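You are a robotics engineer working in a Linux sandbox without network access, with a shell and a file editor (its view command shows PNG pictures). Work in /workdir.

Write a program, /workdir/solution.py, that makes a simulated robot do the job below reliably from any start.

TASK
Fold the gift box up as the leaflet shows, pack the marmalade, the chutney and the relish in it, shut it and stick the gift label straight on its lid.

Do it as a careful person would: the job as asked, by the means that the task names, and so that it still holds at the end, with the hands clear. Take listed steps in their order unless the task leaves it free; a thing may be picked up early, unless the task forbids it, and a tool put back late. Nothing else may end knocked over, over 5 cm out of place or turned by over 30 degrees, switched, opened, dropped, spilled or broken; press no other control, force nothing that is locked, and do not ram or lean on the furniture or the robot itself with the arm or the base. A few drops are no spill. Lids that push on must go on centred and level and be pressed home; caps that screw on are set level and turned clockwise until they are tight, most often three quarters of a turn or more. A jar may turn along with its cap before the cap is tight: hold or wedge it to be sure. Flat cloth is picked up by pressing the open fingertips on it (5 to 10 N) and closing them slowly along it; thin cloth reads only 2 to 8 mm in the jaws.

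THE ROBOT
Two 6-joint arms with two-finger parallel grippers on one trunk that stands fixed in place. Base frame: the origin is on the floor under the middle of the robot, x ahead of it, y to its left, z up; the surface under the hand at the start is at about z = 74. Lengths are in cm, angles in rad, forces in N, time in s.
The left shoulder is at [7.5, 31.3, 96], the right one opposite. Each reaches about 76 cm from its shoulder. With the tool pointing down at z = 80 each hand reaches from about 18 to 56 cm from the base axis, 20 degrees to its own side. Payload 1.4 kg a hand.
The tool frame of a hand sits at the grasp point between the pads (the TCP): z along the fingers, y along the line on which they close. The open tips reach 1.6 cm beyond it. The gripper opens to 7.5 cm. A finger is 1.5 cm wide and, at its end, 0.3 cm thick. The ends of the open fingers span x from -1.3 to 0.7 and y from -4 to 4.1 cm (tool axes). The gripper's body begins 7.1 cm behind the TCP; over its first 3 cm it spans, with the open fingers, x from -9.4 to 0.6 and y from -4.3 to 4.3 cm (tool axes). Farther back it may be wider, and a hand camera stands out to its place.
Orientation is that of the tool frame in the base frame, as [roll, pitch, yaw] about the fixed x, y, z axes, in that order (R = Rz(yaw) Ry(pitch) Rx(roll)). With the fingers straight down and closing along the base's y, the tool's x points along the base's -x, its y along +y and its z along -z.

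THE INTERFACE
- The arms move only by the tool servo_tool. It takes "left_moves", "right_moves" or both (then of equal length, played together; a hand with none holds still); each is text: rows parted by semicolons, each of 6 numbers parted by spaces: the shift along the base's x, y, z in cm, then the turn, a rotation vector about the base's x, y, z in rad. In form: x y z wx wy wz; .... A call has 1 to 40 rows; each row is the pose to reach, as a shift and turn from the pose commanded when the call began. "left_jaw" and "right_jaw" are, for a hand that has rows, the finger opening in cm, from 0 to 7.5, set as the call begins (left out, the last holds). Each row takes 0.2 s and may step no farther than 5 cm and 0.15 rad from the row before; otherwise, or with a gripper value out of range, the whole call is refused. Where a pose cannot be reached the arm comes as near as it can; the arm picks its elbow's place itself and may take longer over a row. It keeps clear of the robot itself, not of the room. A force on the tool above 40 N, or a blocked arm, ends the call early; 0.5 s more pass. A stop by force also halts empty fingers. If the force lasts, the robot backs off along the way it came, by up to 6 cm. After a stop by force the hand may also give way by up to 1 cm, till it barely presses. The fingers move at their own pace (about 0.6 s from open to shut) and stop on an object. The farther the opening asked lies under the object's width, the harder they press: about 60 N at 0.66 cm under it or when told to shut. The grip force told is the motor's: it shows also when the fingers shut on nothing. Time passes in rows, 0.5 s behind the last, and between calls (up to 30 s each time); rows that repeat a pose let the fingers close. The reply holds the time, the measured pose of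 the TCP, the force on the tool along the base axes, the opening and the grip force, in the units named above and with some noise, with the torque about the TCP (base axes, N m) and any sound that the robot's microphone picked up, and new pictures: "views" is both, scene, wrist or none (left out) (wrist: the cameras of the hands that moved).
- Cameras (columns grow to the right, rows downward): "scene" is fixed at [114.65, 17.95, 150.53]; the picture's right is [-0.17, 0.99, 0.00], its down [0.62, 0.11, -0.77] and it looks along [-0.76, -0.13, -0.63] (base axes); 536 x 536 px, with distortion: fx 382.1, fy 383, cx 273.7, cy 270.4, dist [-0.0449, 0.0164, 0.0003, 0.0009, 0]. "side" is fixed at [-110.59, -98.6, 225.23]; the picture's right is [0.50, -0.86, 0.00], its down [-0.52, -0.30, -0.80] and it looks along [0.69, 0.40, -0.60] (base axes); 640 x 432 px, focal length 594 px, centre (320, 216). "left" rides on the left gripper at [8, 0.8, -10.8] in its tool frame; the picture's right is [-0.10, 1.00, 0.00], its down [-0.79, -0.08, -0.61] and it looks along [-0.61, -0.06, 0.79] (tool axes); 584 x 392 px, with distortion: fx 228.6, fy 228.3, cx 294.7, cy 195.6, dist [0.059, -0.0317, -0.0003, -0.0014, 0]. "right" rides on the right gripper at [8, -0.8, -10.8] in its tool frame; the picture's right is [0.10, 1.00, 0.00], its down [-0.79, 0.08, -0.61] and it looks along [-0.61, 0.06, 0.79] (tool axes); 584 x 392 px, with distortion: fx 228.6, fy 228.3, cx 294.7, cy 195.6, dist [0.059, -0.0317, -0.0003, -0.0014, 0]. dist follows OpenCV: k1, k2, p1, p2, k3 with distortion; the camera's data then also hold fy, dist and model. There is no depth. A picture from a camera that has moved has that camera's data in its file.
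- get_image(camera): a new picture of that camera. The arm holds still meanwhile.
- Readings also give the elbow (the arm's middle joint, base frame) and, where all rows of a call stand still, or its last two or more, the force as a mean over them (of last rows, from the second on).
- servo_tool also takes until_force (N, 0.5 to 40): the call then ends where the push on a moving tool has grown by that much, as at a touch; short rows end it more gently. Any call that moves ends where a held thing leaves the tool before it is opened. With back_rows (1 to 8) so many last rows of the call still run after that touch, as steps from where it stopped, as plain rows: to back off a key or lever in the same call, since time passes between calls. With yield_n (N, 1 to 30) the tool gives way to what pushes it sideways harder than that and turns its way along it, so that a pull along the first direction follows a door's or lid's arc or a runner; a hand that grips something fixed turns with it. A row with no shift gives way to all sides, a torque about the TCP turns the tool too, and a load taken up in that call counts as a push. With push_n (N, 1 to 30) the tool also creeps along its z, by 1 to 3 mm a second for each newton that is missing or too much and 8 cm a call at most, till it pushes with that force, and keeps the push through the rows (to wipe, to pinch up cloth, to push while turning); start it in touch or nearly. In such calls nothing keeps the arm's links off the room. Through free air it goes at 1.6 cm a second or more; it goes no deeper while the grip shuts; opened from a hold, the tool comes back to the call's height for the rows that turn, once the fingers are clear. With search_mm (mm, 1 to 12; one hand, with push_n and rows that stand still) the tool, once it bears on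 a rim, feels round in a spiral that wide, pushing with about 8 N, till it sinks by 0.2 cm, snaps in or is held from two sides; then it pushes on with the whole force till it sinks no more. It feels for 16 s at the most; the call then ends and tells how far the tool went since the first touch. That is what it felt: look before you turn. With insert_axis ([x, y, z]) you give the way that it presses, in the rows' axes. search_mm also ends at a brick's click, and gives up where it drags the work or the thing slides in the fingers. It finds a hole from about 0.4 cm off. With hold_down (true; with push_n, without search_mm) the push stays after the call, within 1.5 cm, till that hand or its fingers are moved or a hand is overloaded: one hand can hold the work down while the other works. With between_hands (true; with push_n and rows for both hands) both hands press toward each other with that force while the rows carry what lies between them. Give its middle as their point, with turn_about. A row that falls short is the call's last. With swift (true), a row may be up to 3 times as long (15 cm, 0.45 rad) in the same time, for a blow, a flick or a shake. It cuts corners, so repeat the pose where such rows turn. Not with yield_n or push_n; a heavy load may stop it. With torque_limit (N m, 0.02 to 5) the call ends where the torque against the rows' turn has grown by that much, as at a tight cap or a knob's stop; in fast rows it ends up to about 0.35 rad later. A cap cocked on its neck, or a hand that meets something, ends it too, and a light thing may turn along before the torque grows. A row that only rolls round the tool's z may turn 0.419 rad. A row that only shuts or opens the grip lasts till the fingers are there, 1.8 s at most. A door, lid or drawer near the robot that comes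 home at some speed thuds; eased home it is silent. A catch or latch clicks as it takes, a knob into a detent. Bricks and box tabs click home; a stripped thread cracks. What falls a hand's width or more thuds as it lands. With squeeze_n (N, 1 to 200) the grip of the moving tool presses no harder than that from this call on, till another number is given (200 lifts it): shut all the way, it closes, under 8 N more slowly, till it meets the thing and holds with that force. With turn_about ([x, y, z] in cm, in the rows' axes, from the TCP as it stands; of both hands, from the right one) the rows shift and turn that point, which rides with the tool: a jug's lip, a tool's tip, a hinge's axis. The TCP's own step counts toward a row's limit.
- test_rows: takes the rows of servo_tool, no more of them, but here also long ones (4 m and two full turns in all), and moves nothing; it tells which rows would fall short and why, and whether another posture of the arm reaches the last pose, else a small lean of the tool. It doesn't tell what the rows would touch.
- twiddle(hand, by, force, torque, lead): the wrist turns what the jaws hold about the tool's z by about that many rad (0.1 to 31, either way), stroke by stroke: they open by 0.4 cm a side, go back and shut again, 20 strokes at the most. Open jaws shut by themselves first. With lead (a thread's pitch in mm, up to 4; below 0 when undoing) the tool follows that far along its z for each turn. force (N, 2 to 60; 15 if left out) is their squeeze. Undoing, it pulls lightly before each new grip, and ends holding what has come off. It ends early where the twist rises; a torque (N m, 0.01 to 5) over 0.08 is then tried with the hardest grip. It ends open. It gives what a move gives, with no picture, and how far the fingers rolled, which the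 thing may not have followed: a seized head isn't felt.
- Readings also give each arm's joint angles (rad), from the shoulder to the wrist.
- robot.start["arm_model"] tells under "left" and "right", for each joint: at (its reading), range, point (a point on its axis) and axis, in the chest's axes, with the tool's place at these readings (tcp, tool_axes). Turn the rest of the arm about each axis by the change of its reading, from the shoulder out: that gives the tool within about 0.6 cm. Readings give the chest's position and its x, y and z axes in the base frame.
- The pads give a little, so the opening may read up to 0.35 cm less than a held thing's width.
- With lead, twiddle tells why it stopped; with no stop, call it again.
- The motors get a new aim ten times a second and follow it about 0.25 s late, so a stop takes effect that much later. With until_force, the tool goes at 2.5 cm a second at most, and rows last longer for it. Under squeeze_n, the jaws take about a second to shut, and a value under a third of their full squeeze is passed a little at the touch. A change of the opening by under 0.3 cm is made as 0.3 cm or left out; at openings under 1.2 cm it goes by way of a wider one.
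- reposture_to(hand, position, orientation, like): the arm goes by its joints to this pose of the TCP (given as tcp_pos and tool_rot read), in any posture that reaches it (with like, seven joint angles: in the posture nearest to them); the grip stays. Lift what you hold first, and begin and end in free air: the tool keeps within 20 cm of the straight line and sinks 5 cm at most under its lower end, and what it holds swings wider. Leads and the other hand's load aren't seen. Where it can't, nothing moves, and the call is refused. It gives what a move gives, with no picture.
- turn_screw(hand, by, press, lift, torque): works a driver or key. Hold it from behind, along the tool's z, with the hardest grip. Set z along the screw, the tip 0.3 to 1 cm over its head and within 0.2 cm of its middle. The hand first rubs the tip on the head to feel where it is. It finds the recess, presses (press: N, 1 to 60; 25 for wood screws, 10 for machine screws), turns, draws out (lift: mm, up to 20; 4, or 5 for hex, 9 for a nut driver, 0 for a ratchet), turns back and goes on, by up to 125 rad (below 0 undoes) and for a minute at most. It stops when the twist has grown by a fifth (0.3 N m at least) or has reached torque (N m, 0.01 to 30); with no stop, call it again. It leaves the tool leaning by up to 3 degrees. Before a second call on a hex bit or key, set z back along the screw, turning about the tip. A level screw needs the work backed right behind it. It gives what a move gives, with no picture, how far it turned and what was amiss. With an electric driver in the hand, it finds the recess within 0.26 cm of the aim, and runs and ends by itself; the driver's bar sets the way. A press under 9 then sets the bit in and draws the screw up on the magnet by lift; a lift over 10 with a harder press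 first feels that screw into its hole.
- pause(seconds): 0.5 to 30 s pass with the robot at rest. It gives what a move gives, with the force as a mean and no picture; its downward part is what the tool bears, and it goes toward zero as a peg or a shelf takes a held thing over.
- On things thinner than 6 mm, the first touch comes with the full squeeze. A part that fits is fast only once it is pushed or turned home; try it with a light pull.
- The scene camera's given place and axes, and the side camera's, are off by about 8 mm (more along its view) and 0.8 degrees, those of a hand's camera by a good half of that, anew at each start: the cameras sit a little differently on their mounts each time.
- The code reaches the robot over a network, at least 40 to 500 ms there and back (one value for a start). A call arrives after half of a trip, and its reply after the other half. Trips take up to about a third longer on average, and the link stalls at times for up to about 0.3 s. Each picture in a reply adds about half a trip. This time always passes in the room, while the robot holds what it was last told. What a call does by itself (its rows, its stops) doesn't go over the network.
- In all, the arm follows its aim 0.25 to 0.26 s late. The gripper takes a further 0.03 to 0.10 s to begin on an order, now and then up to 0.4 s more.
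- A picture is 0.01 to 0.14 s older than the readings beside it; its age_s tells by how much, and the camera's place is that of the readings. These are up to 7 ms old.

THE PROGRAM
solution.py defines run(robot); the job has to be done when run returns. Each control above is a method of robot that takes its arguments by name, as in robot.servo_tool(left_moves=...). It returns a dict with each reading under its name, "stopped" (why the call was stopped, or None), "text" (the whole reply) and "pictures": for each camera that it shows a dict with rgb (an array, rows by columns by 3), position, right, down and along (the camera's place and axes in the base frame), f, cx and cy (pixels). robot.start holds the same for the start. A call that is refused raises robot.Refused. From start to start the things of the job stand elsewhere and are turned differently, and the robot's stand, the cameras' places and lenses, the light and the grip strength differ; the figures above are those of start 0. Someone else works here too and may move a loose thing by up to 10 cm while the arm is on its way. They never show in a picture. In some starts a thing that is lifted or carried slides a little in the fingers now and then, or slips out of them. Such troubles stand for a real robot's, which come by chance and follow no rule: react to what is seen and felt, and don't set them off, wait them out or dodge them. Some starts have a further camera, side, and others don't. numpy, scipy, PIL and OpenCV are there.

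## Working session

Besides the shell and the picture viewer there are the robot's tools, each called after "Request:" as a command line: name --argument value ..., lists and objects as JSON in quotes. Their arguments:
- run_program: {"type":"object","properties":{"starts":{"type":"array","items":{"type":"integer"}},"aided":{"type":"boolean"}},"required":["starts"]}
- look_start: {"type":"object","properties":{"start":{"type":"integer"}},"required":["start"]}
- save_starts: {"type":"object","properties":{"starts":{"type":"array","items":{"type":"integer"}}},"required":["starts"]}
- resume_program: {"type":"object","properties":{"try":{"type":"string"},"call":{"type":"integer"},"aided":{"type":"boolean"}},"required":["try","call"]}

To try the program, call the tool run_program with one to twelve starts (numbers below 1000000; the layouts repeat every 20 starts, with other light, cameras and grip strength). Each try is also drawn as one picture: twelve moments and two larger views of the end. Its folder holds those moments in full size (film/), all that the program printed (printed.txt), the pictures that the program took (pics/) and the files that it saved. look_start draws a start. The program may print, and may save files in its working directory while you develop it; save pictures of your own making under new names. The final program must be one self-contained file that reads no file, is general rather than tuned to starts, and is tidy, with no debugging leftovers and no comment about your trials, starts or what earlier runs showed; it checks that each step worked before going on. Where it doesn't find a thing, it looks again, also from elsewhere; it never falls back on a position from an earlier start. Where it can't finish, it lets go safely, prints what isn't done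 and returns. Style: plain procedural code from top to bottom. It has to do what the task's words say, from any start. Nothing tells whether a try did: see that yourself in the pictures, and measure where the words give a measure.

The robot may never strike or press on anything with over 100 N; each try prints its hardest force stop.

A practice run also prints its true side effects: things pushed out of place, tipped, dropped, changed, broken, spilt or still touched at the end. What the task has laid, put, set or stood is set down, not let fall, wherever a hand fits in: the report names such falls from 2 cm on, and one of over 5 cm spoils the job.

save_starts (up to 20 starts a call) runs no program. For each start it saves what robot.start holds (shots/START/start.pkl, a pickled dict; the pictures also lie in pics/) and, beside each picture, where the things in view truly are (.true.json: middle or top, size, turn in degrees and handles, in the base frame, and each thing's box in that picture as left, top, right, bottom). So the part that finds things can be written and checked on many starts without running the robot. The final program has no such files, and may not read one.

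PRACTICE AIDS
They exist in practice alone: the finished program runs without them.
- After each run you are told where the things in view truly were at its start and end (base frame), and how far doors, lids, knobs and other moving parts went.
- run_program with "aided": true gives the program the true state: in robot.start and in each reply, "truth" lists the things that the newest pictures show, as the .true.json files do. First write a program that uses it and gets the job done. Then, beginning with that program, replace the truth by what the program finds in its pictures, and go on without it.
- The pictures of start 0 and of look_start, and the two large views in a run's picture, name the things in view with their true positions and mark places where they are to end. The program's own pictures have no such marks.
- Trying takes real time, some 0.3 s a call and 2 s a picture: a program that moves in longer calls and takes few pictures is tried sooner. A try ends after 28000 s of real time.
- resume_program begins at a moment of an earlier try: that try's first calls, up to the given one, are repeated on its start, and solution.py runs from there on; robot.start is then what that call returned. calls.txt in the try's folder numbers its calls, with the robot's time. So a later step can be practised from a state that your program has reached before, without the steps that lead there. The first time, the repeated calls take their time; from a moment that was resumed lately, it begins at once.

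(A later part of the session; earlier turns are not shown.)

```bash
cd /workdir && cat src/c_ctl.py src/d_cam.py src/e_see.py
```

```text
# ---------------------------------------------------------------- moving the soft arms

FLEX = np.array([0, 0.09, 0.06, 0.45, 0.3, 0]) * DEG  # bend that the motors don't read, per N m
DRAG = np.array([0.35, 1.15, 1.05, 0.85, 0.95, 0.87]) * DEG  # how far friction keeps each joint behind its aim


def motor_angles(hand):
    return np.delete(np.array(S['reply'][hand + '_joint angles']), 2)


def unread(hand, q):
    return S[hand]['offset'] + S[hand]['flex'] * gravity(hand, q)


def true_angles(hand):
    q = motor_angles(hand)
    return q + unread(hand, q)


def where(hand):
    return fk(hand, true_angles(hand)) if S['robot'] else S[hand]['goal'].pose


def opening(hand):
    return S['reply'][hand + '_finger_gap']


def set_goal(hand, step):
    S[hand].update(goal=step, body=bodies(hand, step))


def anchor(hand):
    """Gives the arm its present pose as an absolute aim, so that later rows start from a known pose."""
    q = np.clip(motor_angles(hand), Q_LOW + 0.02, Q_HIGH - 0.02)
    T = fk(hand, q)
    with suppress(S['robot'].Refused):
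        S['reply'] = S['robot'].reposture_to(hand=hand, position=T[:3, 3].tolist(), like=np.insert(q, 2, 0).tolist(),
                                             orientation=Rotation.from_matrix(T[:3, :3]).as_euler('xyz').tolist())
    S[hand].update(aim=T, want=q, way=np.zeros(6))
    set_goal(hand, Step(where(hand), S[hand]['goal'].jaw))


def begin(robot):
    start = robot.start
    cameras = {name: camera_pose(picture) for name, picture in start['pictures'].items()}
    S.update(robot=robot, reply=start, cameras=cameras, caution=0, clicks=0, blocks={}, folds=dict.fromkeys(PANELS, 0), worn=dict.fromkeys(PANELS, 0))
    for hand in SIDE:
        T = pose(Rotation.from_euler('xyz', start[hand + '_tool_rot']).as_matrix(), start[hand + '_tcp_pos'])
        S[hand] = dict(offset=np.zeros(6), flex=FLEX, mount=inv(T) @ cameras.pop(hand), drag=DRAG, bias=np.zeros(6),
                       goal=Step(T, opening(hand)), holding=False, laden=False, load=LOAD[0, :3])
        anchor(hand)


def between(A, B, t):
    return placed(rotvec(t * logrot(B[:3, :3] @ A[:3, :3].T)) @ A[:3, :3], (1 - t) * apply(A, TIP) + t * apply(B, TIP), TIP)


def apart(A, B):
    return max(np.linalg.norm(apply(A, p) - apply(B, p)) for p in (TIP, ZERO)), np.linalg.norm(logrot(B[:3, :3] @ A[:3, :3].T))


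def aim_for(hand, T, force, point):
    """The pose to command so that the tool truly comes to T against the joints' friction and pushes with force."""
    arm = S[hand]
    q = ik(hand, T)[0]
    q = q - unread(hand, q) + give(hand, q, force, point)
    arm.update(way=np.clip(arm['way'] + (q - arm['want']) / (0.15 * DEG), -1, 1), want=q)
    drag = arm['drag'] * [1, 0.28 + 0.1 * abs(gravity(hand, q)[1]), 1, 1, 1, 1]
    return fk(hand, np.clip(q + arm['way'] * drag + arm['bias'], Q_LOW + 0.005, Q_HIGH - 0.005))


def rows_to(aims):
    """The aims of each hand, with as many aims between them as the limits on a row ask for."""
    rows = {hand: [S[hand]['aim']] for hand in aims}
    for together in zip(*aims.values()):
        count = max(int(max(length / 4.6, angle / 0.145)) + 1 for length, angle in (apart(rows[hand][-1], T) for hand, T in zip(aims, together)))
        for hand, T in zip(aims, together):
            rows[hand] += [between(rows[hand][-1], T, (k + 1) / count) for k in range(count)]
    return {hand: poses[1:] for hand, poses in rows.items()}


def send(aims, **options):
    """Plays lists of aims, one list for each hand. Card that only brushes past both fingers can stop a call, which is then taken up again."""
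    while S['robot'] and all(aims.values()):
        rows = rows_to(aims)
        for hand in rows:
            start, part = S[hand]['aim'], rows[hand][:40]
            options[hand + '_moves'] = '; '.join(' '.join('%.5f' % v for v in np.r_[T[:3, 3] - start[:3, 3], logrot(T[:3, :3] @ start[:3, :3].T)]) for T in part)
            S[hand]['aim'] = part[-1]
        reply = S['reply'] = S['robot'].servo_tool(**options)
        stop, done = reply['stopped'], 40
        S['clicks'] += reply['text'].count('click')
        if any(float(cm) + 8 * float(rad) > 1.5 for cm, rad in re.findall(r'short by ([\d.]+) cm and ([\d.]+) rad', reply['text'])):
            stop = 'out of reach'
        if stop:
            rows = {hand: rows.get(hand, [S[hand]['aim']] * max(map(len, rows.values()))) for hand in SIDE}
            goals = {hand: S[hand]['goal'] for hand in SIDE}
            for hand in SIDE:
                anchor(hand)
            let_go = re.search(r'row (\d+) \((\w+) hand\): the held thing left', stop)
            if not let_go or S[let_go[2]]['laden']:
                raise Trouble('a move ended early: ' + stop)
            done = int(let_go[1]) - 1
            for hand in SIDE:
                set_goal(hand, goals[hand])
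        aims = {hand: poses[done:] for hand, poses in rows.items()}


def move(ways, pace=1.0, spin=0.035, rest=1, **options):
    """Takes hands through lists of steps, at pace cm and spin rad a row; the jaws go to the last step's opening at once. A hand that holds the box pushes back."""
    if not S['robot']:
        for hand, steps in ways.items():
            set_goal(hand, steps[-1])
        return
    for hand, steps in list(ways.items()):
        holder = S[other(hand)]
        if holder['holding'] and not holder['goal'].jaw and any(np.any(step.force) for step in steps + [S[hand]['goal']]):
            ways.setdefault(other(hand), [holder['goal']._replace(force=np.r_[-step.force[:2], holder['goal'].force[2]]) for step in steps])
    aims = {hand: [] for hand in ways}
    for hand in ways:
        S[hand]['want'] = motor_angles(hand)
        if ways[hand][-1].jaw != S[hand]['goal'].jaw:
            options[hand + '_jaw'] = float(np.clip(ways[hand][-1].jaw, 0, 7.5))
    for together in zip(*ways.values()):
        legs = [(hand, S[hand]['goal'], step) for hand, step in zip(ways, together)]
        count = max(int(max(*np.divide(apart(a.pose, b.pose), [pace, spin]), np.linalg.norm(b.force - a.force) / 3) - 1e-6) + 1 for _, a, b in legs)
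        for hand, a, b in legs:
            aims[hand] += [aim_for(hand, between(a.pose, b.pose, t), a.force + t * (b.force - a.force), b.point) for t in np.arange(1, count + 1) / count]
            set_goal(hand, b)
    send({hand: rows + rows[-1:] * rest for hand, rows in aims.items()}, **options)


def play(hand, steps, **options):
    """Takes a hand through steps, with a call for each opening of the jaws."""
    for _, part in groupby(steps, lambda step: step.jaw):
        move({hand: list(part)}, **options)


def set_jaw(hand, jaw, rows=3, **options):
    """Moves the fingers alone."""
    set_goal(hand, S[hand]['goal']._replace(jaw=jaw))
    send({hand: [S[hand]['aim']] * rows}, **{hand + '_jaw': float(np.clip(jaw, 0, 7.5))}, **options)


def travel(hand, T, jaw=0):
    """Goes through free air to a pose, and adapts the model of the joints' friction to where the move has ended."""
    arm = S[hand]
    if arm['holding']:
        arm['holding'] = False
        move({hand: [Step(shift(height * EZ) @ arm['goal'].pose, arm['goal'].jaw) for height in (0, 3)]}, rest=0)
    if not S['robot']:
        return move({hand: [Step(T, jaw)]})
    anchor(hand)
    if jaw < arm['goal'].jaw:
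        set_jaw(hand, jaw, squeeze_n=200)
    way = [ik(hand, arm['goal'].pose)[0]]
    way += find_way(hand, way[0], ik(hand, T)[0], arm['goal'].jaw)
    angles = np.concatenate([np.r_[joint_line(a, b, 3.5), [b]] for a, b in zip(way, way[1:])])
    move({hand: [Step(fk(hand, q), arm['goal'].jaw) for q in angles]}, pace=3.5, spin=0.14, rest=0)
    miss = np.clip(arm['want'] - motor_angles(hand), -0.8 * DEG, 0.8 * DEG) * (arm['way'] * (way[-1] - way[-2]) > 2 * DEG)
    arm['drag'] = np.clip(arm['drag'] + 0.15 * miss * arm['way'], 0.5 * DRAG, 1.7 * DRAG)
    arm['bias'] = np.clip(arm['bias'] + 0.15 * miss, -0.5 * DEG, 0.5 * DEG)
    if jaw > arm['goal'].jaw:
        set_jaw(hand, jaw, squeeze_n=200)


def park(hand):
    travel(hand, pose(DOWN, [30, 38 * SIDE[hand], 98]))


def lag(hand):
    goal = S[hand]['goal']
    return apply(goal.pose, goal.point) - apply(where(hand), goal.point)


def follow(hand, steps, **options):
    """Takes a hand through steps one by one, pushing the harder the more it has fallen behind."""
    extra = ZERO
    for step in steps:
        move({hand: [step._replace(force=step.force + extra)]}, rest=0, **options)
        extra = 0.9 * extra + 1.6 * lag(hand)
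        extra = extra / max(1, np.linalg.norm(extra) / 6)

# ---------------------------------------------------------------- cameras

View = namedtuple('View', 'rgb pose lens dist name clear')  # clear is 0 where an arm may be in the picture, else 1


def camera_pose(picture):
    return pose(np.array([picture['right'], picture['down'], picture['along']]).T, picture['position'])


def view_of(name, picture):
    """A picture with the best known pose of its camera."""
    lens = np.array([[picture['f'], 0, picture['cx']], [0, picture.get('fy', picture['f']), picture['cy']], [0, 0, 1]])
    T = where(name) @ S[name]['mount'] if name in SIDE else S['cameras'][name]
    view = View(np.asarray(picture['rgb']), T, lens, np.array(picture.get('dist', np.zeros(5)), float), name, np.ones(np.shape(picture['rgb'])[:2], np.float32))
    for hand in SIDE:
        middles = body(hand, true_angles(hand), opening(hand))
        for pixel, (_, _, depth), radius in zip(project(view, middles), apply(inv(T), middles), RADII + 0.25):
            if depth > 1.5 * radius:
                cv2.circle(view.clear, pixel.round().astype(int).tolist(), int(picture['f'] * radius / depth) + 2, 0, -1)
    return view


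def look(name):
    return view_of(name, S['robot'].get_image(camera=name)['pictures'][name])


def project(view, points):
    x, y, z = np.moveaxis(apply(inv(view.pose), points), -1, 0)
    x, y = x / np.maximum(z, 0.01), y / np.maximum(z, 0.01)
    k1, k2, p1, p2, k3 = view.dist
    r2 = np.minimum(x * x + y * y, 2.6)
    scale = 1 + k1 * r2 + k2 * r2 ** 2 + k3 * r2 ** 3
    bent = np.stack([x * scale + 2 * p1 * x * y + p2 * (r2 + 2 * x * x), y * scale + p1 * (r2 + 2 * y * y) + 2 * p2 * x * y], -1)
    return np.where((x * x + y * y < 9)[..., None], bent * np.diag(view.lens)[:2] + view.lens[:2, 2], -999)


def rays(view, pixels):
    straight = cv2.undistortPoints(np.reshape(pixels, (-1, 1, 2)).astype(float), view.lens, view.dist)[:, 0]
    return np.c_[straight, np.ones(len(straight))] @ view.pose[:3, :3].T


def on_level(view, pixels, z):
    way = rays(view, pixels)
    return view.pose[:3, 3] + way * (z - view.pose[2, 3]) / way[:, 2:]


def in_picture(view, pixels, border=3):
    return ((pixels > border) & (pixels < np.array(view.rgb.shape[1::-1]) - border)).all(-1)


def sample(image, pixels):
    """An image's values at an array of places, rows by columns by 2."""
    return cv2.remap(image, (pixels - 0.5).astype(np.float32), None, cv2.INTER_LINEAR, borderMode=cv2.BORDER_REPLICATE)

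# ---------------------------------------------------------------- finding things

def rectangle(low_x, high_x, half):
    return np.array([(low_x, -half), (low_x, half), (high_x, half), (high_x, -half)])


def hues(view):
    """The smoothed picture and its redness."""
    rgb = cv2.GaussianBlur(view.rgb.astype(np.float32), (0, 0), 0.6)
    return rgb, (rgb[..., 0] - rgb[..., 1]) / (rgb[..., 0] + rgb[..., 1] + 25)


def like_card(view):
    rgb, red = hues(view)
    r, g, b = np.moveaxis(rgb, -1, 0)
    return np.where((red > 0.36) & (g - b < 0.16 * (r - b) + 4), 1, np.where((red > 0.03) & (g > 70), -1, -0.1))


def match(views, likeness, shapes, level, around, spread, yaws, grain=0.5):
    """The level pose near a point at which weighted shapes best cover what looks alike in the views, and how well they do, up to 1."""
    reach = int(max(np.linalg.norm(corners, axis=1).max() for corners, _ in shapes) / grain) + 2
    steps = grain * np.arange(-reach - int(spread / grain), reach + int(spread / grain) + 1)
    ground = np.dstack(np.meshgrid(around[0] + steps, around[1] + steps, level))
    votes, counts = np.zeros((2, len(steps), len(steps)), np.float32)
    for view in views:
        pixels = project(view, ground)
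        seen = in_picture(view, pixels) * sample(view.clear, pixels)
        votes += seen * sample(likeness(view).astype(np.float32), pixels)
        counts += seen
    found = []
    for yaw in yaws:
        pattern = np.zeros((2 * reach + 1,) * 2, np.float32)
        for corners, weight in shapes:
            cv2.fillPoly(pattern, [np.round(16 * (corners @ turn(EZ, yaw)[:2, :2].T / grain + reach)).astype(np.int32)], weight, shift=4)
        _, best, _, at = cv2.minMaxLoc(cv2.matchTemplate(votes / np.maximum(counts, 1), pattern, cv2.TM_CCORR))
        found.append((pose(turn(EZ, yaw), ground[at[1] + reach, at[0] + reach]), best / np.abs(pattern).sum()))
    return max(found, key=lambda one: one[1])


HALF = [(-11.1, 0), (-11.4, .7), (-12.1, 1.0), (-12.1, 9.5), (-11.9, 9.5), (-11.78, 12.1), (-10.27, 14.67), (-6.5, 14.67), (-6.1, 14.25), (-5.77, 14.25),
        (-5.77, 16.33), (-5.39, 16.33), (-5.39, 17), (-5.09, 23.2), (5.09, 23.2), (5.39, 17), (5.39, 16.33), (5.77, 16.33), (5.77, 14.25), (6.1, 14.25), (6.5, 14.67), (10.27, 14.67),
        (11.78, 12.1), (11.9, 9.5), (12.13, 9.5), (12.4, 8.72), (12.85, 10.45), (13.9, 11.93), (15.4, 13.15), (17.1, 14.25), (20.42, 14.25), (22.4, 8.72), (23.13, 8.72),
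        (23.13, 8.25), (26.9, 8.25), (27.9, 7.98), (28.63, 7.25), (28.9, 6.25), (28.9, 0)]
OUTLINE = np.array(whole(HALF))


def edge_samples(poly, gap=0.6, least=1.2, trim=0.35):
    P, N = [], []
    for a, b, n in zip(poly, np.roll(poly, -1, 0), edge_normals(poly)):
        L = np.linalg.norm(b - a)
        if L < least: continue
        for s in np.linspace(trim, L - trim, max(2, int(L / gap))):
            P.append(a + s * (b - a) / L); N.append(n)
    return np.array(P), np.array(N)


def blank_edges(view, reach):
    P, N = edge_samples(OUTLINE)
    keep = ~((np.abs(P[:, 1]) > 23) & (np.abs(np.abs(P[:, 0]) - 3) < 1.4))
    P, N = P[keep], N[keep]
    facing = ((view.pose[:2, 3] - P) * N).sum(1) > 0
    X = np.c_[P, np.where(facing, 0, CARD)]
    uv = project(view, X)
    t = project(view, X + 0.1 * np.c_[-N[:, 1], N[:, 0], 0 * facing]) - uv
    n = np.c_[t[:, 1], -t[:, 0]] / (np.linalg.norm(t, axis=1)[:, None] + 1e-9)
    n *= np.sign(((project(view, X + 0.1 * np.c_[N, 0 * facing]) - uv) * n).sum(1))[:, None]
    f, red = hues(view)
    s = np.arange(-reach - 4, reach + 4.01, 0.5)
    line = uv[:, None] + s[None, :, None] * n[:, None]
    r, g = sample(red, line), sample(f[..., 1], line)
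    k = np.arange(8, len(s) - 8)
    inner, outer = (r[:, k - 6] + r[:, k - 8]) / 2, (r[:, k + 6] + r[:, k + 8]) / 2
    score = (r[:, k - 2] - r[:, k + 2]) * (inner > 0.36) * (outer < 0.3) * (g[:, k + 6] > g[:, k - 6] + 20) * (outer > 0.02) * (1 - 0.3 * np.abs(s[k]) / reach)
    best = k[score.argmax(1)]
    rows = np.arange(len(P))[:, None]
    w = sample((view.rgb[..., 1].astype(np.float32) / 255) ** 2.2, line)[rows, best[:, None] + np.arange(-6, 7)]
    lo, hi = w[:, :2].mean(1), w[:, -2:].mean(1)
    frac = np.clip((w - lo[:, None]) / (hi - lo + 1e-6)[:, None], -0.3, 1.3)
    found = uv + (s[best] + 0.5 * (6.8 - frac.sum(1)))[:, None] * n
    ok = (score.max(1) > 0.08) & in_picture(view, found, 5)
    return X[ok], found[ok], n[ok]


def sight_blank(view):
    """A camera's pose in the frame of the flat blank and the weight of that knowledge, if the blank shows well."""
    blank = match([view], like_card, [(OUTLINE, 1)], TABLE, S['box'][:2, 3], 14, heading(S['box']) + np.arange(-24, 25, 2) * DEG)[0]
    view = view._replace(pose=inv(blank) @ view.pose)
    for reach in (16, 10, 5, 3, 2):
        points, pixels, normals = blank_edges(view, reach)
        if len(points) < 70:
            return None
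        fit = least_squares(lambda x: np.r_[((project(view._replace(pose=nudge(view.pose, x)), points) - pixels) * normals).sum(1), x / [3, 3, 3, 0.15, 0.15, 0.15]],
                            np.zeros(6), loss='cauchy', f_scale=reach / 4)
        view = view._replace(pose=nudge(view.pose, fit.x))
    if np.percentile(np.abs(fit.fun), 80) > 0.7:
        return None
    doubt = 0.3 * np.linalg.inv(fit.jac.T @ fit.jac + 1e-6 * np.eye(6)) + np.diag([0.04] * 3 + [0.0015] * 3) ** 2
    return view.pose, np.linalg.cholesky(np.linalg.inv(doubt)).T


def solve_arms(sights):
    """Finds the joints' offsets, the cameras' mounts and the blank's pose that fit the hands' sights of the blank."""
    loads = [gravity(hand, q) for hand, q, _, _ in sights]

    def unpack(x):
        arms = {hand: dict(offset=part[:6], mount=nudge(S[hand]['mount'], part[6:12]), flex=FLEX * (1 + part[12])) for hand, part in zip(SIDE, (x[3:16], x[16:]))}
        return S['box'] @ pose(turn(EZ, x[2]), [x[0], x[1], 0]), arms

    def misses(x):
        blank, arms = unpack(x)
        parts = [x[3:] / np.tile([1.5 * DEG] * 3 + [3 * DEG] * 3 + [0.3, 0.3, 0.6] + [0.35 * DEG] * 3 + [0.4], 2)]
        for (hand, q, camera, weight), load in zip(sights, loads):
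            miss = inv(blank @ camera) @ fk(hand, q + arms[hand]['offset'] + arms[hand]['flex'] * load) @ arms[hand]['mount']
            parts.append(weight @ np.r_[miss[:3, 3], logrot(miss[:3, :3])])
        return np.concatenate(parts)
    fit = least_squares(misses, np.zeros(29), loss='soft_l1')
    print('cal %.2f n=%d' % (np.sqrt(np.mean(fit.fun ** 2)), len(sights)))
    S['box'], arms = unpack(fit.x)
    for hand in SIDE:
        S[hand].update(arms[hand])
        anchor(hand)


def point_camera(hand, target, eye, roll=None):
    """Takes a hand's camera to about eye, so that it has target above the fingers; roll is a wish for the last joint."""
    eyes = eye + np.mgrid[-9:10:3, -9:10:4.5, -4:9:4].reshape(3, -1, 1).transpose(1, 2, 0)
    along = unit(target - eyes)
    sideways = unit(np.cross(along, EX + 0.01 * EY))
    axes = np.stack([np.cross(sideways, along), sideways, along], -1) @ turn(EZ, np.arange(0, 360, 20) * DEG) @ turn(EY, 22 * DEG)
    poses = placed(axes, eyes, S[hand]['mount'][:3, 3]).reshape(-1, 4, 4)
    q, margin = ik(hand, poses)
    costs = np.linalg.norm(apply(poses, S[hand]['mount'][:3, 3]) - eye, axis=1) + (2 * abs(q[:, 5]) if roll is None else 12 * abs(q[:, 5] - roll)) + 999 * (margin < 0.13)
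    poses = poses[np.argsort(costs)[:400]]
    roomy = slack_of_reachable(hand, Step(poses)) > 1.2
    if roomy.any():
        travel(hand, poses[roomy.argmax()])
    else:
        print('no view', hand, eye)
        park(hand)


def calibrate():
    """Learns the errors of the arms and of the cameras from many looks at the flat blank."""
    S['box'], fit = match([view_of(*item) for item in S['robot'].start['pictures'].items()], like_card, [(OUTLINE, 1)], TABLE, (40, 0), 45, np.arange(-90, 91, 3) * DEG)
    S['blocks'] = {'things': Block(np.eye(4), [0, -99, 0], [99, 99, TABLE + 8]), 'leaflet': Block(np.eye(4), [S['box'][0, 3] + 30, -99, 0], [199, 99, TABLE + 28])}
    target, sights = apply(S['box'], [4, 0, 0]), []
    park('right')
    for hand, s in SIDE.items():
        for x, y, z, roll in [(0, 22, 26, -1.2), (-6, 12, 34, -0.6), (6, 8, 28, 0.3), (-8, 16, 24, 0.6), (-4, 4, 30, 1.5), (4, 18, 30, 1.2), (8, 24, 22, -1.6)]:
            point_camera(hand, target, target + [x, s * y, z], roll)
            sight = sight_blank(look(hand))
            sights += [(hand, motor_angles(hand), *sight)] if sight else []
        park(hand)
    solve_arms(sights)
```

```bash
cd /workdir && cat src/g_fold.py
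```

```text
# ---------------------------------------------------------------- ways to fold

def attitudes():
    """Tool axes spread evenly from pointing down to pointing level."""
    k = np.arange(170) + 0.5
    tilt, toward = np.arccos(1 - k / 170), k * np.pi * (3 - 5 ** 0.5)
    return (turn(EZ, toward[:, None]) @ turn(EY, tilt[:, None]) @ turn(EZ, np.arange(0, 360, 15) * DEG - toward[:, None]) @ DOWN).reshape(-1, 3, 3)


ATTITUDES = attitudes()
STEEP = ATTITUDES[ATTITUDES[:, 2, 2] < -0.72][::5]
NAIL = np.array([0, 0, 1.35])
ON_BASE = [(x, y) for x in (-3.5, 0, 3.5) for y in (1, 4.5, 8)]
ON_FLAP = [(x, y) for x in (-4.5, -2, 1, 4) for y in (14.5, 15.7)]


def presses(hand, spots, scenes, force, level=CARD):
    """Poses in which the shut fingers press on spots of level card and are clear of everything in all scenes, and their room."""
    spots, axes = np.repeat([[x, y, level + 0.3] for x, y in spots], len(STEEP), 0), np.tile(STEEP, (len(spots), 1, 1))
    poses = placed(axes, apply(S['box'], spots), NAIL)
    spare = slack_of_reachable(hand, Step(poses, 0, -force * EZ, touch=lying()), alone=True)
    spots, poses, spare = (part[spare > -0.3] for part in (spots, poses, spare))
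    middles, now = body(hand, ik(hand, poses)[0], 0), panel_frames()
    for changes in scenes:
        moved = {name: frame for name, frame in panel_frames(changes).items() if not np.allclose(frame, now[name])}
        if 'box' in changes:
            step = Step(placed(poses[:, :3, :3], apply(changes['box'], spots), NAIL), 0, -force * EZ, TIP, changes, lying())
            spare = np.minimum(spare, slack_of_reachable(hand, step, spare > -0.3, True))
        elif moved:
            spare = np.minimum(spare, card_slack(middles, moved, ()))
    if not (spare > -0.3).any():
        raise Trouble('the %s hand has no room to hold the box' % hand)
    return Step(poses[spare > -0.3], 0, -force * EZ), spare[spare > -0.3]


def make_way(hand, steps):
    """Parks a hand if it stands in the way of the other hand's steps."""
    if min(arms_slack(bodies(other(hand), step), S[hand]['body']) for step in steps) < 1.5:
        park(hand)


def best_plans(hand, plans, costs, purpose):
    spare = rate(hand, plans)
    costs = tightness(spare).max(0) + tightness(spare).mean(0) + costs
    chosen(hand, plans, spare, costs, purpose)
    if spare.min(0).max() < -0.4:
        raise Trouble('the %s hand has no room to %s' % (hand, purpose))
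    return [(plans[k], costs[k]) for k in np.argsort(costs)[:12] if spare[:, k].min() >= -0.4]


def hold_for(hand, rated, spots):
    """Picks the plan for a hand and the place of the other hand that go together best, and holds the box down there."""
    holder, scenes = other(hand), [step.folds for step in rated[0][0] if step.folds]
    holds, spare = presses(holder, [(x, y * SIDE[holder]) for x, y in spots], scenes[::-1], 18)
    balls = bodies(holder, holds)
    stays = (np.abs(holds.pose - S[holder]['goal'].pose) < [0.05, 0.05, 0.05, 0.5]).all((1, 2)) & S[holder]['holding']
    room = np.array([np.min([arms_slack(balls, bodies(hand, step)) for step in steps[::-2]], 0) for steps, _ in rated])
    spin = np.array([np.max([abs(np.cross(apply(step.pose, step.point) - apply(holds.pose, TIP), step.force)[:, 2]) for step in steps], 0) for steps, _ in rated])
    costs = 0.03 * spin + 0.04 * np.linalg.norm(apply(holds.pose, TIP) - S['box'][:3, 3], axis=1) + tightness(spare) + 3 * tightness(room / 5) + 0.7 * holds.pose[:, 2, 2] - stays + 99 * (room < 0) + [[cost] for _, cost in rated]
    plan, hold = np.unravel_index(costs.argmin(), costs.shape)
    say('hold', holder, min(spare[hold], room[plan, hold]), Step(holds.pose[hold]), rated[plan][0][1])
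    if room[plan, hold] < 0:
        raise Trouble('the hands have no room side by side')
    if not stays[hold]:
        T = holds.pose[hold]
        if not S[hand]['laden']:
            make_way(hand, [Step(shift(height * EZ) @ T) for height in (0, 3)])
        travel(holder, shift(2 * EZ) @ T)
        move({holder: [Step(T), Step(T, force=holds.force)]}, pace=0.5)
        S[holder]['holding'] = True
    return rated[plan][0]


def slide_box(target, force=7):
    """Slides the blank over the table under the fingertips of both hands."""
    start = S['box']
    scenes = [{'box': between(start, target, t)} for t in np.linspace(0.2, 1, 5)]
    ways = {}
    for hand, s in SIDE.items():
        spots = [(x, s * y) for x in (-3.5, 0, 3.5) for y in (12, 15)] + [(9, s * 12)] * (S['folds']['back'] < 3)
        holds, spare = presses(hand, spots, scenes, force)
        inmost = (s * apply(inv(start), bodies(hand, holds)[1])[..., 1] - RADII)[:, :-len(FOREARM)].min(1)
        T = holds.pose[np.argmin(tightness(spare) + tightness(inmost / 4) + 0.7 * holds.pose[:, 2, 2])]
        make_way(other(hand), [Step(T)])
        travel(hand, shift(2 * EZ) @ T)
        places = [apply(box @ inv(start) @ T, NAIL) for box in [start] + [scene['box'] for scene in scenes]]
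        rub = [0.38 * force * (b - a) / (np.linalg.norm(b - a) + 0.05) for a, b in zip(places, places[1:])]
        ways[hand] = [Step(T), Step(T, force=-force * EZ)] + [Step(placed(T[:3, :3], p, NAIL), force=f - force * EZ) for p, f in zip(places, rub[:1] + rub)]
    move(ways, pace=0.6)
    for _ in range(2):
        move({hand: [S[hand]['goal']._replace(force=S[hand]['goal'].force + lag(hand) * [1.3, 1.3, 0])] for hand in SIDE})
    for hand in SIDE: probe(hand, "slide")
    S["box"] = target
    move({hand: [Step(way[-1].pose), Step(shift(2.5 * EZ) @ way[-1].pose)] for hand, way in ways.items()}, rest=0)


def across(frame, tilt, lean, flip):
    """Tool axes that close across a crease: tilted in the sense of the fold, and leaning along the crease."""
    return frame[:3, :3] @ folded(tilt) @ turn(EX, lean * DEG) @ turn(EZ, flip * np.pi / 2) @ DOWN


def pad_end(lean, flip, half):
    """The lowest point of a pad; half is its distance from the jaws' middle toward the panel's free edge."""
    return np.array([0.6 * np.sign(lean * flip), -flip * half, 1.6])


def pinch_up(hand, name, places):
    """Starts a fold in a panel that lies on the table: one fingertip slides up to the edge, the other stands behind the crease, and the hand tips over."""
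    frame, rest, length = crease(name), S['folds'][name] * DEG, panel_length(name)
    span = length * np.cos(rest)
    jaw, tilt = min(7.5, span + 1), 37 - S['folds'][name]
    touch = lying(0.8)

    def plan(place, lean, flip):
        heel, toe = pad_end(lean, flip, -jaw / 2), pad_end(lean, flip, jaw / 2)

        def step(point, out, height, tilt, down=0, push=0):
            return Step(placed(across(frame, tilt, lean, flip), apply(frame, [out, place, height - CARD / 2]), point), jaw, frame[:3, :3] @ [-push, 0, -down], point, None, touch)
        behind = span - 0.3 - jaw
        return [step(toe, span + 0.9, 2 + length * np.sin(rest), -7), step(toe, span + 0.7, 0, -6), step(toe, span + 0.7, 0, -6, 2), step(toe, span - 0.3, 0, -6, 2, 3.3),
                step(heel, behind, CARD, -2.5, 15), step(heel, behind, 0.4, tilt / 2, 18), step(heel, behind, 0.4, tilt, 18), step(heel, behind, 1, tilt), step(heel, behind, 4.4, tilt / 2)]
    choices = [(place, lean, flip) for place in places for lean in range(-30, 31, 6) for flip in (1, -1)]
    steps = best_plans(hand, [plan(*choice) for choice in choices], [0.01 * abs(lean) for _, lean, _ in choices], 'pinch the ' + name)[0][0]
    make_way(other(hand), steps)
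    travel(hand, steps[0].pose, jaw)
    move({hand: steps[1:4]}, pace=0.3)
    toe, heel = steps[3].point, steps[4].point
    print('  toe', apply(inv(frame) @ where(hand), toe) - [span, 0, -.14], end='')
    stand = placed(steps[4].pose[:3, :3], [*apply(where(hand), toe)[:2], TABLE], toe)
    move({hand: [Step(stand, jaw, -2.5 * EZ, toe), Step(stand, jaw, -18 * EZ, (5 * heel + toe) / 6)]}, pace=0.3)
    set_jaw(hand, span - 0.6, 1, squeeze_n=10)
    heel = heel * [1, opening(hand) / jaw, 1]
    foot = np.minimum(apply(where(hand), heel), [np.inf, np.inf, TABLE + 0.4])
    move({hand: [step._replace(pose=placed(step.pose[:3, :3], foot, heel), jaw=span - 0.6, point=heel) for step in steps[5:7]]}, rest=0)
    print('  gaps %.2f %.2f foot %.2f' % (2 * abs(heel[1]), opening(hand), apply(inv(frame), foot)[0]))
    set_jaw(hand, 7.5, squeeze_n=200)
    move({hand: [step._replace(jaw=7.5) for step in steps[7:]]}, pace=1.5, spin=0.08, rest=0)
    note_fold(name, S['folds'][name] + tilt)


def scoop(name, stance, jaw, tilt, angle, push=1, out=0, up=0):
    """The step in which the outer finger of the open hand bears on a panel's edge or, once the panel leans away, on its back."""
    place, lean, flip = stance
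    frame, length = crease(name), panel_length(name)
    depth = np.interp(angle, [55, 85, 120], [np.clip(length * np.sin(S['folds'][name] * DEG) - 0.45, 0.3, 1.8), 2.4, 1.8])
    tip = folded(angle) @ [length, place, -CARD / 2] - depth * folded(max(angle, 90 + tilt)) @ EX + folded(tilt) @ [out, 0, up]
    force = push * frame[:3, :3] @ folded(angle) @ [-np.interp(angle - tilt, [25, 65], [2.5, 0]), 0, resistance(name, angle) / np.hypot(*tip[::2])]
    point = pad_end(lean, flip, jaw / 2)
    return Step(placed(across(frame, tilt, lean, flip), apply(frame, tip), point), jaw, force, point, {name: angle}, lying() + (name,))


def scoop_to(name, stance, jaw, first, last, end):
    rest = S['folds'][name]
    return ([scoop(name, stance, jaw, first, rest, 0, out, up) for out, up in [(0.9, 2.5), (0.9, 0), (0.1, 0)]]
            + [scoop(name, stance, jaw, np.interp(angle, [60, 90], [first, last]), angle) for angle in np.linspace(rest, end, int((end - rest) / 14) + 2)])


def stances(places, most=33):
    return [(place, lean, flip) for place in places for lean in np.linspace(-most, most, 7) for flip in (1, -1)]


def sweep_over(hand, name, places, end):
    """Folds a panel whose edge is off the table far over, and lets it come back gently."""
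    rest = rest_after(name, end)

    def plan(stance, first, last):
        back = [scoop(name, stance, 3.5, last, rest + part * (end - rest), part) for part in (0.75, 0.5, 0.25)]
        return scoop_to(name, stance, 3.5, first, last, end) + back + [scoop(name, stance, 3.5, last, rest, 0, 1, up) for up in (0, 5)]
    choices = [(stance, first, last) for stance in stances(places) for first, last in [(-8, 0), (-14, -14)]]
    steps = hold_for(hand, best_plans(hand, [plan(*choice) for choice in choices], [0.004 * abs(stance[1]) for stance, _, _ in choices], 'fold the ' + name), ON_BASE)
    travel(hand, steps[0].pose, 3.5)
    low = [step for step in steps[1:-5] if step.folds[name] < max(65, S['folds'][name] + 1)]
    move({hand: low}, pace=0.4)
    follow(hand, steps[1 + len(low):-5] + steps[-6:-5], pace=0.5); peek(hand, name)
    move({hand: steps[-5:]}, rest=0)
    note_fold(name, end)


def take_up(hand, name, places, carry, spots=None):
    """Raises a panel whose edge is off the table till the fingers can grip it, and carries it through a list of folds."""
    upright = panel_frames({name: 90})[name]

    def plan(stance, first):
        grip = scoop(name, stance, 4.5, 0, 90, 0, 2.1)

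        def carried(folds, jaw=0, back=0):
            T = panel_frames(folds)[name] @ inv(upright) @ grip.pose @ shift([0, 0, -back])
            return Step(T, jaw, carrying_force(folds, name, T[:3, 3]) * (jaw == 0), ZERO, folds, grip.touch)
        return (scoop_to(name, stance, 4.5, first, 0, 90) + [scoop(name, stance, 1.5, 0, 90)] + [carried(folds) for folds in [{name: 90}] + carry]
                + [carried(carry[-1], 3.5), carried(carry[-1], 3.5, 3.5)])
    choices = [(stance, first) for stance in stances(places) for first in (-15, -8, -1)]
    rated = best_plans(hand, [plan(*choice) for choice in choices], [0.004 * abs(stance[1]) + 0.01 * abs(first + 10) for stance, first in choices], 'raise the ' + name)
    split = -len(carry) - 2
    steps = hold_for(hand, [(steps[:split] if spots else steps, cost) for steps, cost in rated], ON_BASE)
    steps = next(whole for whole, _ in rated if whole[0] is steps[0])
    travel(hand, steps[0].pose, steps[0].jaw)
    play(hand, steps[1:split], pace=0.4)
    set_jaw(hand, 0, 1); print('  grip', opening(hand))
    S[hand]['laden'] = True
    if spots:
        hold_for(hand, [(steps[split - 1:], 0)], spots)
    move({hand: steps[split:-2]})
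    S[hand]['laden'] = False
    set_jaw(hand, 3.5, 1)
    move({hand: steps[-2:]}, rest=0)


def carrying_force(folds, held, point):
    """The push at a point of the held panel that keeps the first of the folds against its crease, with a little pull away from the crease."""
    name = next(iter(folds))
    frame, torque = crease(name, folds), resistance(name, folds[name])
    if name != held:
        point, torque = crease(held, folds)[:3, 3], torque - resistance(held, folds[held], 90)
    arm = apply(inv(frame), point) * [1, 0, 1]
    return frame[:3, :3] @ (np.cross(-EY, arm) * torque / (arm @ arm) + unit(arm))


def attitude_chain(spares):
    """The cheapest smooth chain of attitudes through stations; each of spares gives the room at its station for the attitudes wanted."""
    turns = np.zeros((len(ATTITUDES), 1))
    chains, costs, least = np.zeros((1, 0), int), np.zeros(1), np.full(1, 9.0)
    for spare_at in spares:
        spare = spare_at(turns.min(1) < 0.5)
        total = costs + np.where(turns < 0.5, 2 * turns ** 2, 1e9)
        kept = np.argsort(total.min(1) + tightness(spare))[:np.clip((spare > -1).sum(), 1, 300)]
        before = total.argmin(1)[kept]
        chains, costs, least = np.c_[chains[before], kept], total[kept, before] + tightness(spare[kept]), np.minimum(least[before], spare[kept])
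        turns = np.arccos(np.clip((ATTITUDES.reshape(-1, 9) @ ATTITUDES[kept].reshape(-1, 9).T - 1) / 2, -1, 1))
    best = np.argmin(costs + len(spares) * tightness(least))
    return least[best], ATTITUDES[chains[best]]


def push_plan(hand, name, end, point, alone=True):
    """The start, the way there and the way back for a fingertip that folds an upright panel; it bears on its back at a point given on the flat blank."""
    rest, back = S['folds'][name], rest_after(name, end)
    angles, sense = np.linspace(rest, end, int(abs(end - rest) / 18) + 2), np.sign(end - rest)
    radius = (point - PANELS[name].hinge[:2]) @ PANELS[name].out[:2]
    touched = min(PANELS, key=lambda panel: outside(PANELS[panel].corners, np.array(point)))

    def step(finger, R, angle, torque=0, gap=0):
        T = panel_frames({name: angle})[touched]
        reach = 0.3 + np.abs(T[:3, 2] @ R)[..., :2] @ [0.3, 0.15 * (finger == 0)]
        nail = NAIL + 2.65 * finger * EY
        at = apply(T, [*point, CARD / 2]) - np.multiply.outer(reach + gap + CARD / 2, sense * T[:3, 2])
        return Step(placed(R, at, nail), 5 * abs(finger), torque / radius * T[:3, 2], nail, {name: angle}, () if gap else (touched,))

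    def room(finger, angle, gap, wanted):
        spare = slack_of_reachable(hand, step(finger, ATTITUDES, angle, gap=gap), wanted, alone)
        return np.minimum(np.minimum(spare, 4 * spare), slack_of_reachable(hand, step(finger, ATTITUDES, angle), spare > -0.25, alone))
    plans = []
    for finger in (0, 1, -1):
        plans.append(attitude_chain([partial(room, finger, angle, np.interp(angle, [50, 110], [1.5, 0.8])) for angle in angles]) + (finger,))
        if plans[-1][0] > 0.25:
            break
    spare, chain, finger = max(plans, key=lambda plan: plan[0])
    steps = [step(finger, R, angle, resistance(name, angle)) for R, angle in zip(chain, angles)]
    say('push %d' % finger, hand, spare, steps[0], steps[len(steps) // 2], steps[-1])
    if spare < -0.4:
        raise Trouble('the %s hand has no room to fold the %s' % (hand, name))
    way = [(R, angle) for R, angle in zip(chain, angles) if sense * (angle - back) > -18][::-1]
    return (step(finger, chain[0], rest, gap=1.5), steps,
            [step(finger, R, angle, sense * max(sense * resistance(name, angle, end), 0)) for R, angle in way] + [step(finger, *way[-1], gap=0.8)])


def push_over(hand, name, end, point):
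    start, forth, back = push_plan(hand, name, end, point)
    hold_for(hand, [(forth, 0)], ON_BASE + [(0, 13)])
    travel(hand, start.pose, start.jaw)
    move({hand: forth}, pace=0.6, rest=2)
    move({hand: back}, spin=0.06, rest=0)
    note_fold(name, end)


def raise_side(hand):
    """Slips a finger under the front edge of a side's inner wall and swings the whole side up, without bending it any further."""
    outer, inner, s = hand + ' outer', hand + ' inner', SIDE[hand]
    jaw, end = 5.5, 94

    def plan(tilt, yaw):
        R = S['box'][:3, :3] @ turn(EZ, -s * yaw * DEG) @ turn(EY, -tilt * DEG) @ turn(EZ, s * np.pi / 2) @ DOWN

        def step(angle, bend=0, ahead=0.6, up=0):
            folds = {outer: angle, inner: S['folds'][inner] + bend}
            edge = apply(panel_frames(folds)[inner], [-5.15, s * np.interp(angle, [0, 60], [22, 21]), 0])
            point = np.array([0.6, -np.sign(R[2, 1]) * jaw / 2, 1.6 - np.interp(angle, [20, 60], [under / -R[2, 2], 2.4])])
            return Step(placed(R, edge + S['box'][:3, :3] @ [ahead, 0, up], point), jaw, ZERO, point, folds, (inner,))
        return ([step(start, 0, -2, 3), step(start, 0, -2), step(start)] + [step(angle, 16) for angle in np.linspace(start + 5, end, 7)]
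                + [step(angle, 8) for angle in (70, 55)] + [step(38), step(36, 0, -3)])
    start, under = S['folds'][outer], min(apply(panel_frames()[inner], [0, s * 22, 0])[2] - TABLE - 0.35, 1.5)
    choices = [(tilt, yaw) for tilt in (42, 47, 52) for yaw in range(-24, 25, 8)]
    rated = best_plans(hand, [plan(*choice) for choice in choices], [0.01 * abs(yaw) - 0.02 * tilt for tilt, yaw in choices], 'raise its side')
    steps = rated[0][0] if S['folds'][other(hand) + ' top'] > 45 else hold_for(hand, rated, ON_BASE)
    travel(hand, steps[0].pose, jaw)
    for k in range(1, 10, 2): move({hand: steps[k:k + 2]}, pace=0.5); watch(hand, inner)
    move({hand: steps[11:]}, pace=0.5)
    note_fold(outer, end)


def wall_grip(name, stance, angle, jaw, out=0, down=0):
    """The step in which the fingers reach over a wall from its top."""
    place, lean, flip = stance
    frame, double = crease(name), name.endswith('outer')
    tip = apply(frame, folded(angle) @ [3.3 + out, place, 0.33 * double])
    return Step(placed(across(frame, angle - 90, lean, flip), tip, TIP), jaw, -down * EZ, TIP, {name: angle}, tuple(panel for panel in PANELS if panel.split()[0] == name.split()[0] and 'wing' not in panel))


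def carry_box(hand, target):
    """Takes the box by the finished wall on the hand's side, slides it to a pose and keeps hold of it there."""
    start = S['box']

    def plan(stance):
        steps = [wall_grip(hand + ' outer', stance, 90, *part) for part in [(4, 5), (4, 0), (0, 0, 1.5)]]
        return steps + [steps[-1]._replace(pose=box @ inv(start) @ steps[-1].pose, folds={'box': box}) for box in (between(start, target, t) for t in (0.33, 0.67, 1))]
    choices = stances((-2, 0, 2), 42)
    steps = best_plans(hand, [plan(stance) for stance in choices], [0.005 * abs(stance[1]) for stance in choices], 'take the box')[0][0]
    make_way(other(hand), steps)
    travel(hand, steps[0].pose, steps[0].jaw)
    move({hand: steps[1:2]})
    set_jaw(hand, 0, 1, squeeze_n=30)
    move({hand: steps[2:] + [steps[-1]._replace(force=-7 * EZ)]})
    S['box'] = target


def ear_hold(hand):
    """Steps that lay a finger's back edge across the back ear of the hand's side and draw the back wall upright by it, till the other finger bears on the front ear."""
    ears, s = (hand + ' back ear', hand + ' front ear'), SIDE[hand]

    def plan(lean, swing):
        R = across(crease('front'), 0, s * lean, -s) @ turn(unit([1, 0, -1]), s * swing * DEG)
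        jaw = 2.8 * np.cos(swing * DEG) - 1
        edge = np.array([-1.8, -s * (jaw / 2 + 0.3), 0.25])

        def step(part, down=0, ahead=0, height=0):
            folds = {name: S['folds'][name] + part * (end - S['folds'][name]) for name, end in [('back', 92), (ears[0], 90)]}
            at = apply(panel_frames(folds)[ears[0]], [10.9, 13.6 * s, CARD / 2])
            return Step(placed(R, at + height * EZ, edge), jaw, S['box'][:3, :3] @ [-ahead, 0, -down], edge, {**folds, 'front': 90}, ears)
        return [step(0, height=2.5), step(0), step(0, 7)] + [step(part, 7, 1.5) for part in (0.2, 0.4, 0.6, 0.8, 1)] + [step(1, 8, 4.5), step(1, 14, 1)]
    choices = [(lean, swing) for lean in range(18, 43, 6) for swing in (0, 10, 20, 30)]
    return best_plans(hand, [plan(*choice) for choice in choices], [0.01 * (swing - lean) for lean, swing in choices], 'hold the walls up')[0][0]


def hold_walls_up(hand):
    """Sets the front and back walls upright and keeps them so with one hand."""
    helper, drawing = other(hand), ear_hold(hand)
    rest = S['folds']['front']
    plans = [[wall_grip('front', stance, *part) for part in [(rest, 4.5, 5), (rest, 4.5), (91, 0), (91, 3), (91, 3, 5)]] for stance in stances((3 * SIDE[hand], 4.5 * SIDE[hand]))]
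    room = np.array([min(arms_slack(bodies(helper, steps[k]), bodies(hand, drawing[-1])) for k in (2, 4)) for steps in plans])
    steps = best_plans(helper, plans, 3 * tightness(room / 3), 'take the front wall')[0][0]
    make_way(hand, steps)
    travel(helper, steps[0].pose, steps[0].jaw)
    move({helper: steps[1:2]})
    set_jaw(helper, 0, 1, squeeze_n=30)
    move({helper: steps[2:3]})
    S['folds']['front'] = 90
    travel(hand, drawing[0].pose, drawing[0].jaw)
    move({hand: drawing[1:3]}, pace=0.4); probe(hand, 'landed')
    move({hand: drawing[3:]}, pace=0.4); probe(hand, 'drawn')
    S['folds'].update(drawing[-1].folds, back=90)
    set_jaw(helper, 3, 1, squeeze_n=200)
    move({helper: steps[4:]}, rest=0)


def roll_over(hand):
    """Takes the half-raised side between the open fingers from outside, pushes it upright, turns its inner wall down and squeezes that home."""
    outer, top, inner = (hand + part for part in (' outer', ' top', ' inner'))
    frame, holder = crease(outer), other(hand)
    touch = (outer, top, inner, hand + ' front ear', hand + ' back ear')
    clear = apply(inv(frame) @ panel_frames()[inner], [0, 20.2 * SIDE[hand], -1.6]) + [3.1, 0, -3.1]

    def plan(first, last, lean, flip):
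        def step(out, height, tilt, jaw, wall=0, rolled=0, push=0, down=0):
            point, place = np.array([0, -flip * max(jaw, 0.95) / 2, 1.6]), np.interp(height, [2, 4.5], [last, first])
            folds = {outer: wall, top: rolled / 2, inner: rolled / 2} if wall else None
            return Step(placed(across(frame, tilt, lean, flip), apply(frame, [out, place, height]), point), jaw, -push * frame[:3, 0] - down * EZ, point, folds, touch if wall else ())
        return [step(*clear[::2], -45, 4.4), step(5.5, 4.6, -45, 4.4, 70, 25, 1), step(2.8, 5, -45, 4.4, 82, 25, 1.5), step(0.9, 5.1, -42, 4.4, 90, 50, 3, 2), step(0.5, 5, -25, 4.4, 90, 85, 2.5, 2),
                step(0.4, 4.6, -10, 4.4, 90, 110, 2, 3), step(0.4, 3.6, -4, 4.4, 90, 140, 1.5, 4), step(0.3, 2.2, 0, 4.4, 90, 150, 1, 3), step(0.14, 2.2, 0, 0, 90, 180, 0, 3),
                step(0.14, 1.8, 0, 1, 90, 180, -3, 7), step(1.2, 2.2, 0, 5, 90, 180), step(1.2, 9, 0, 5, 90, 180)]
    choices = [(first, last, lean, flip) for first, last in [(0, 0), (0, 1.5), (0, -1.5), (1, -1), (-1, 1)] for lean in range(-42, 43, 6) for flip in (1, -1)]
    rated = best_plans(hand, [plan(*choice) for choice in choices], [0.004 * abs(lean) + 0.03 * abs(first - last) for first, last, lean, _ in choices], 'roll its side over')
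    steps = rated[0][0]
    travel(hand, steps[0].pose, steps[0].jaw)
    move({hand: steps[1:8]}, pace=0.4); show(hand)
    S['clicks'] = 0
    for _ in range(3):
        if not S['clicks']:
            move({hand: steps[8:9]}, rest=3); show(hand)
            set_jaw(hand, 1, 1); show(hand)
            move({hand: steps[9:10]}, pace=0.3); show(hand)
    move({hand: steps[10:]}, rest=0)
    S['folds'].update(steps[-1].folds)
```

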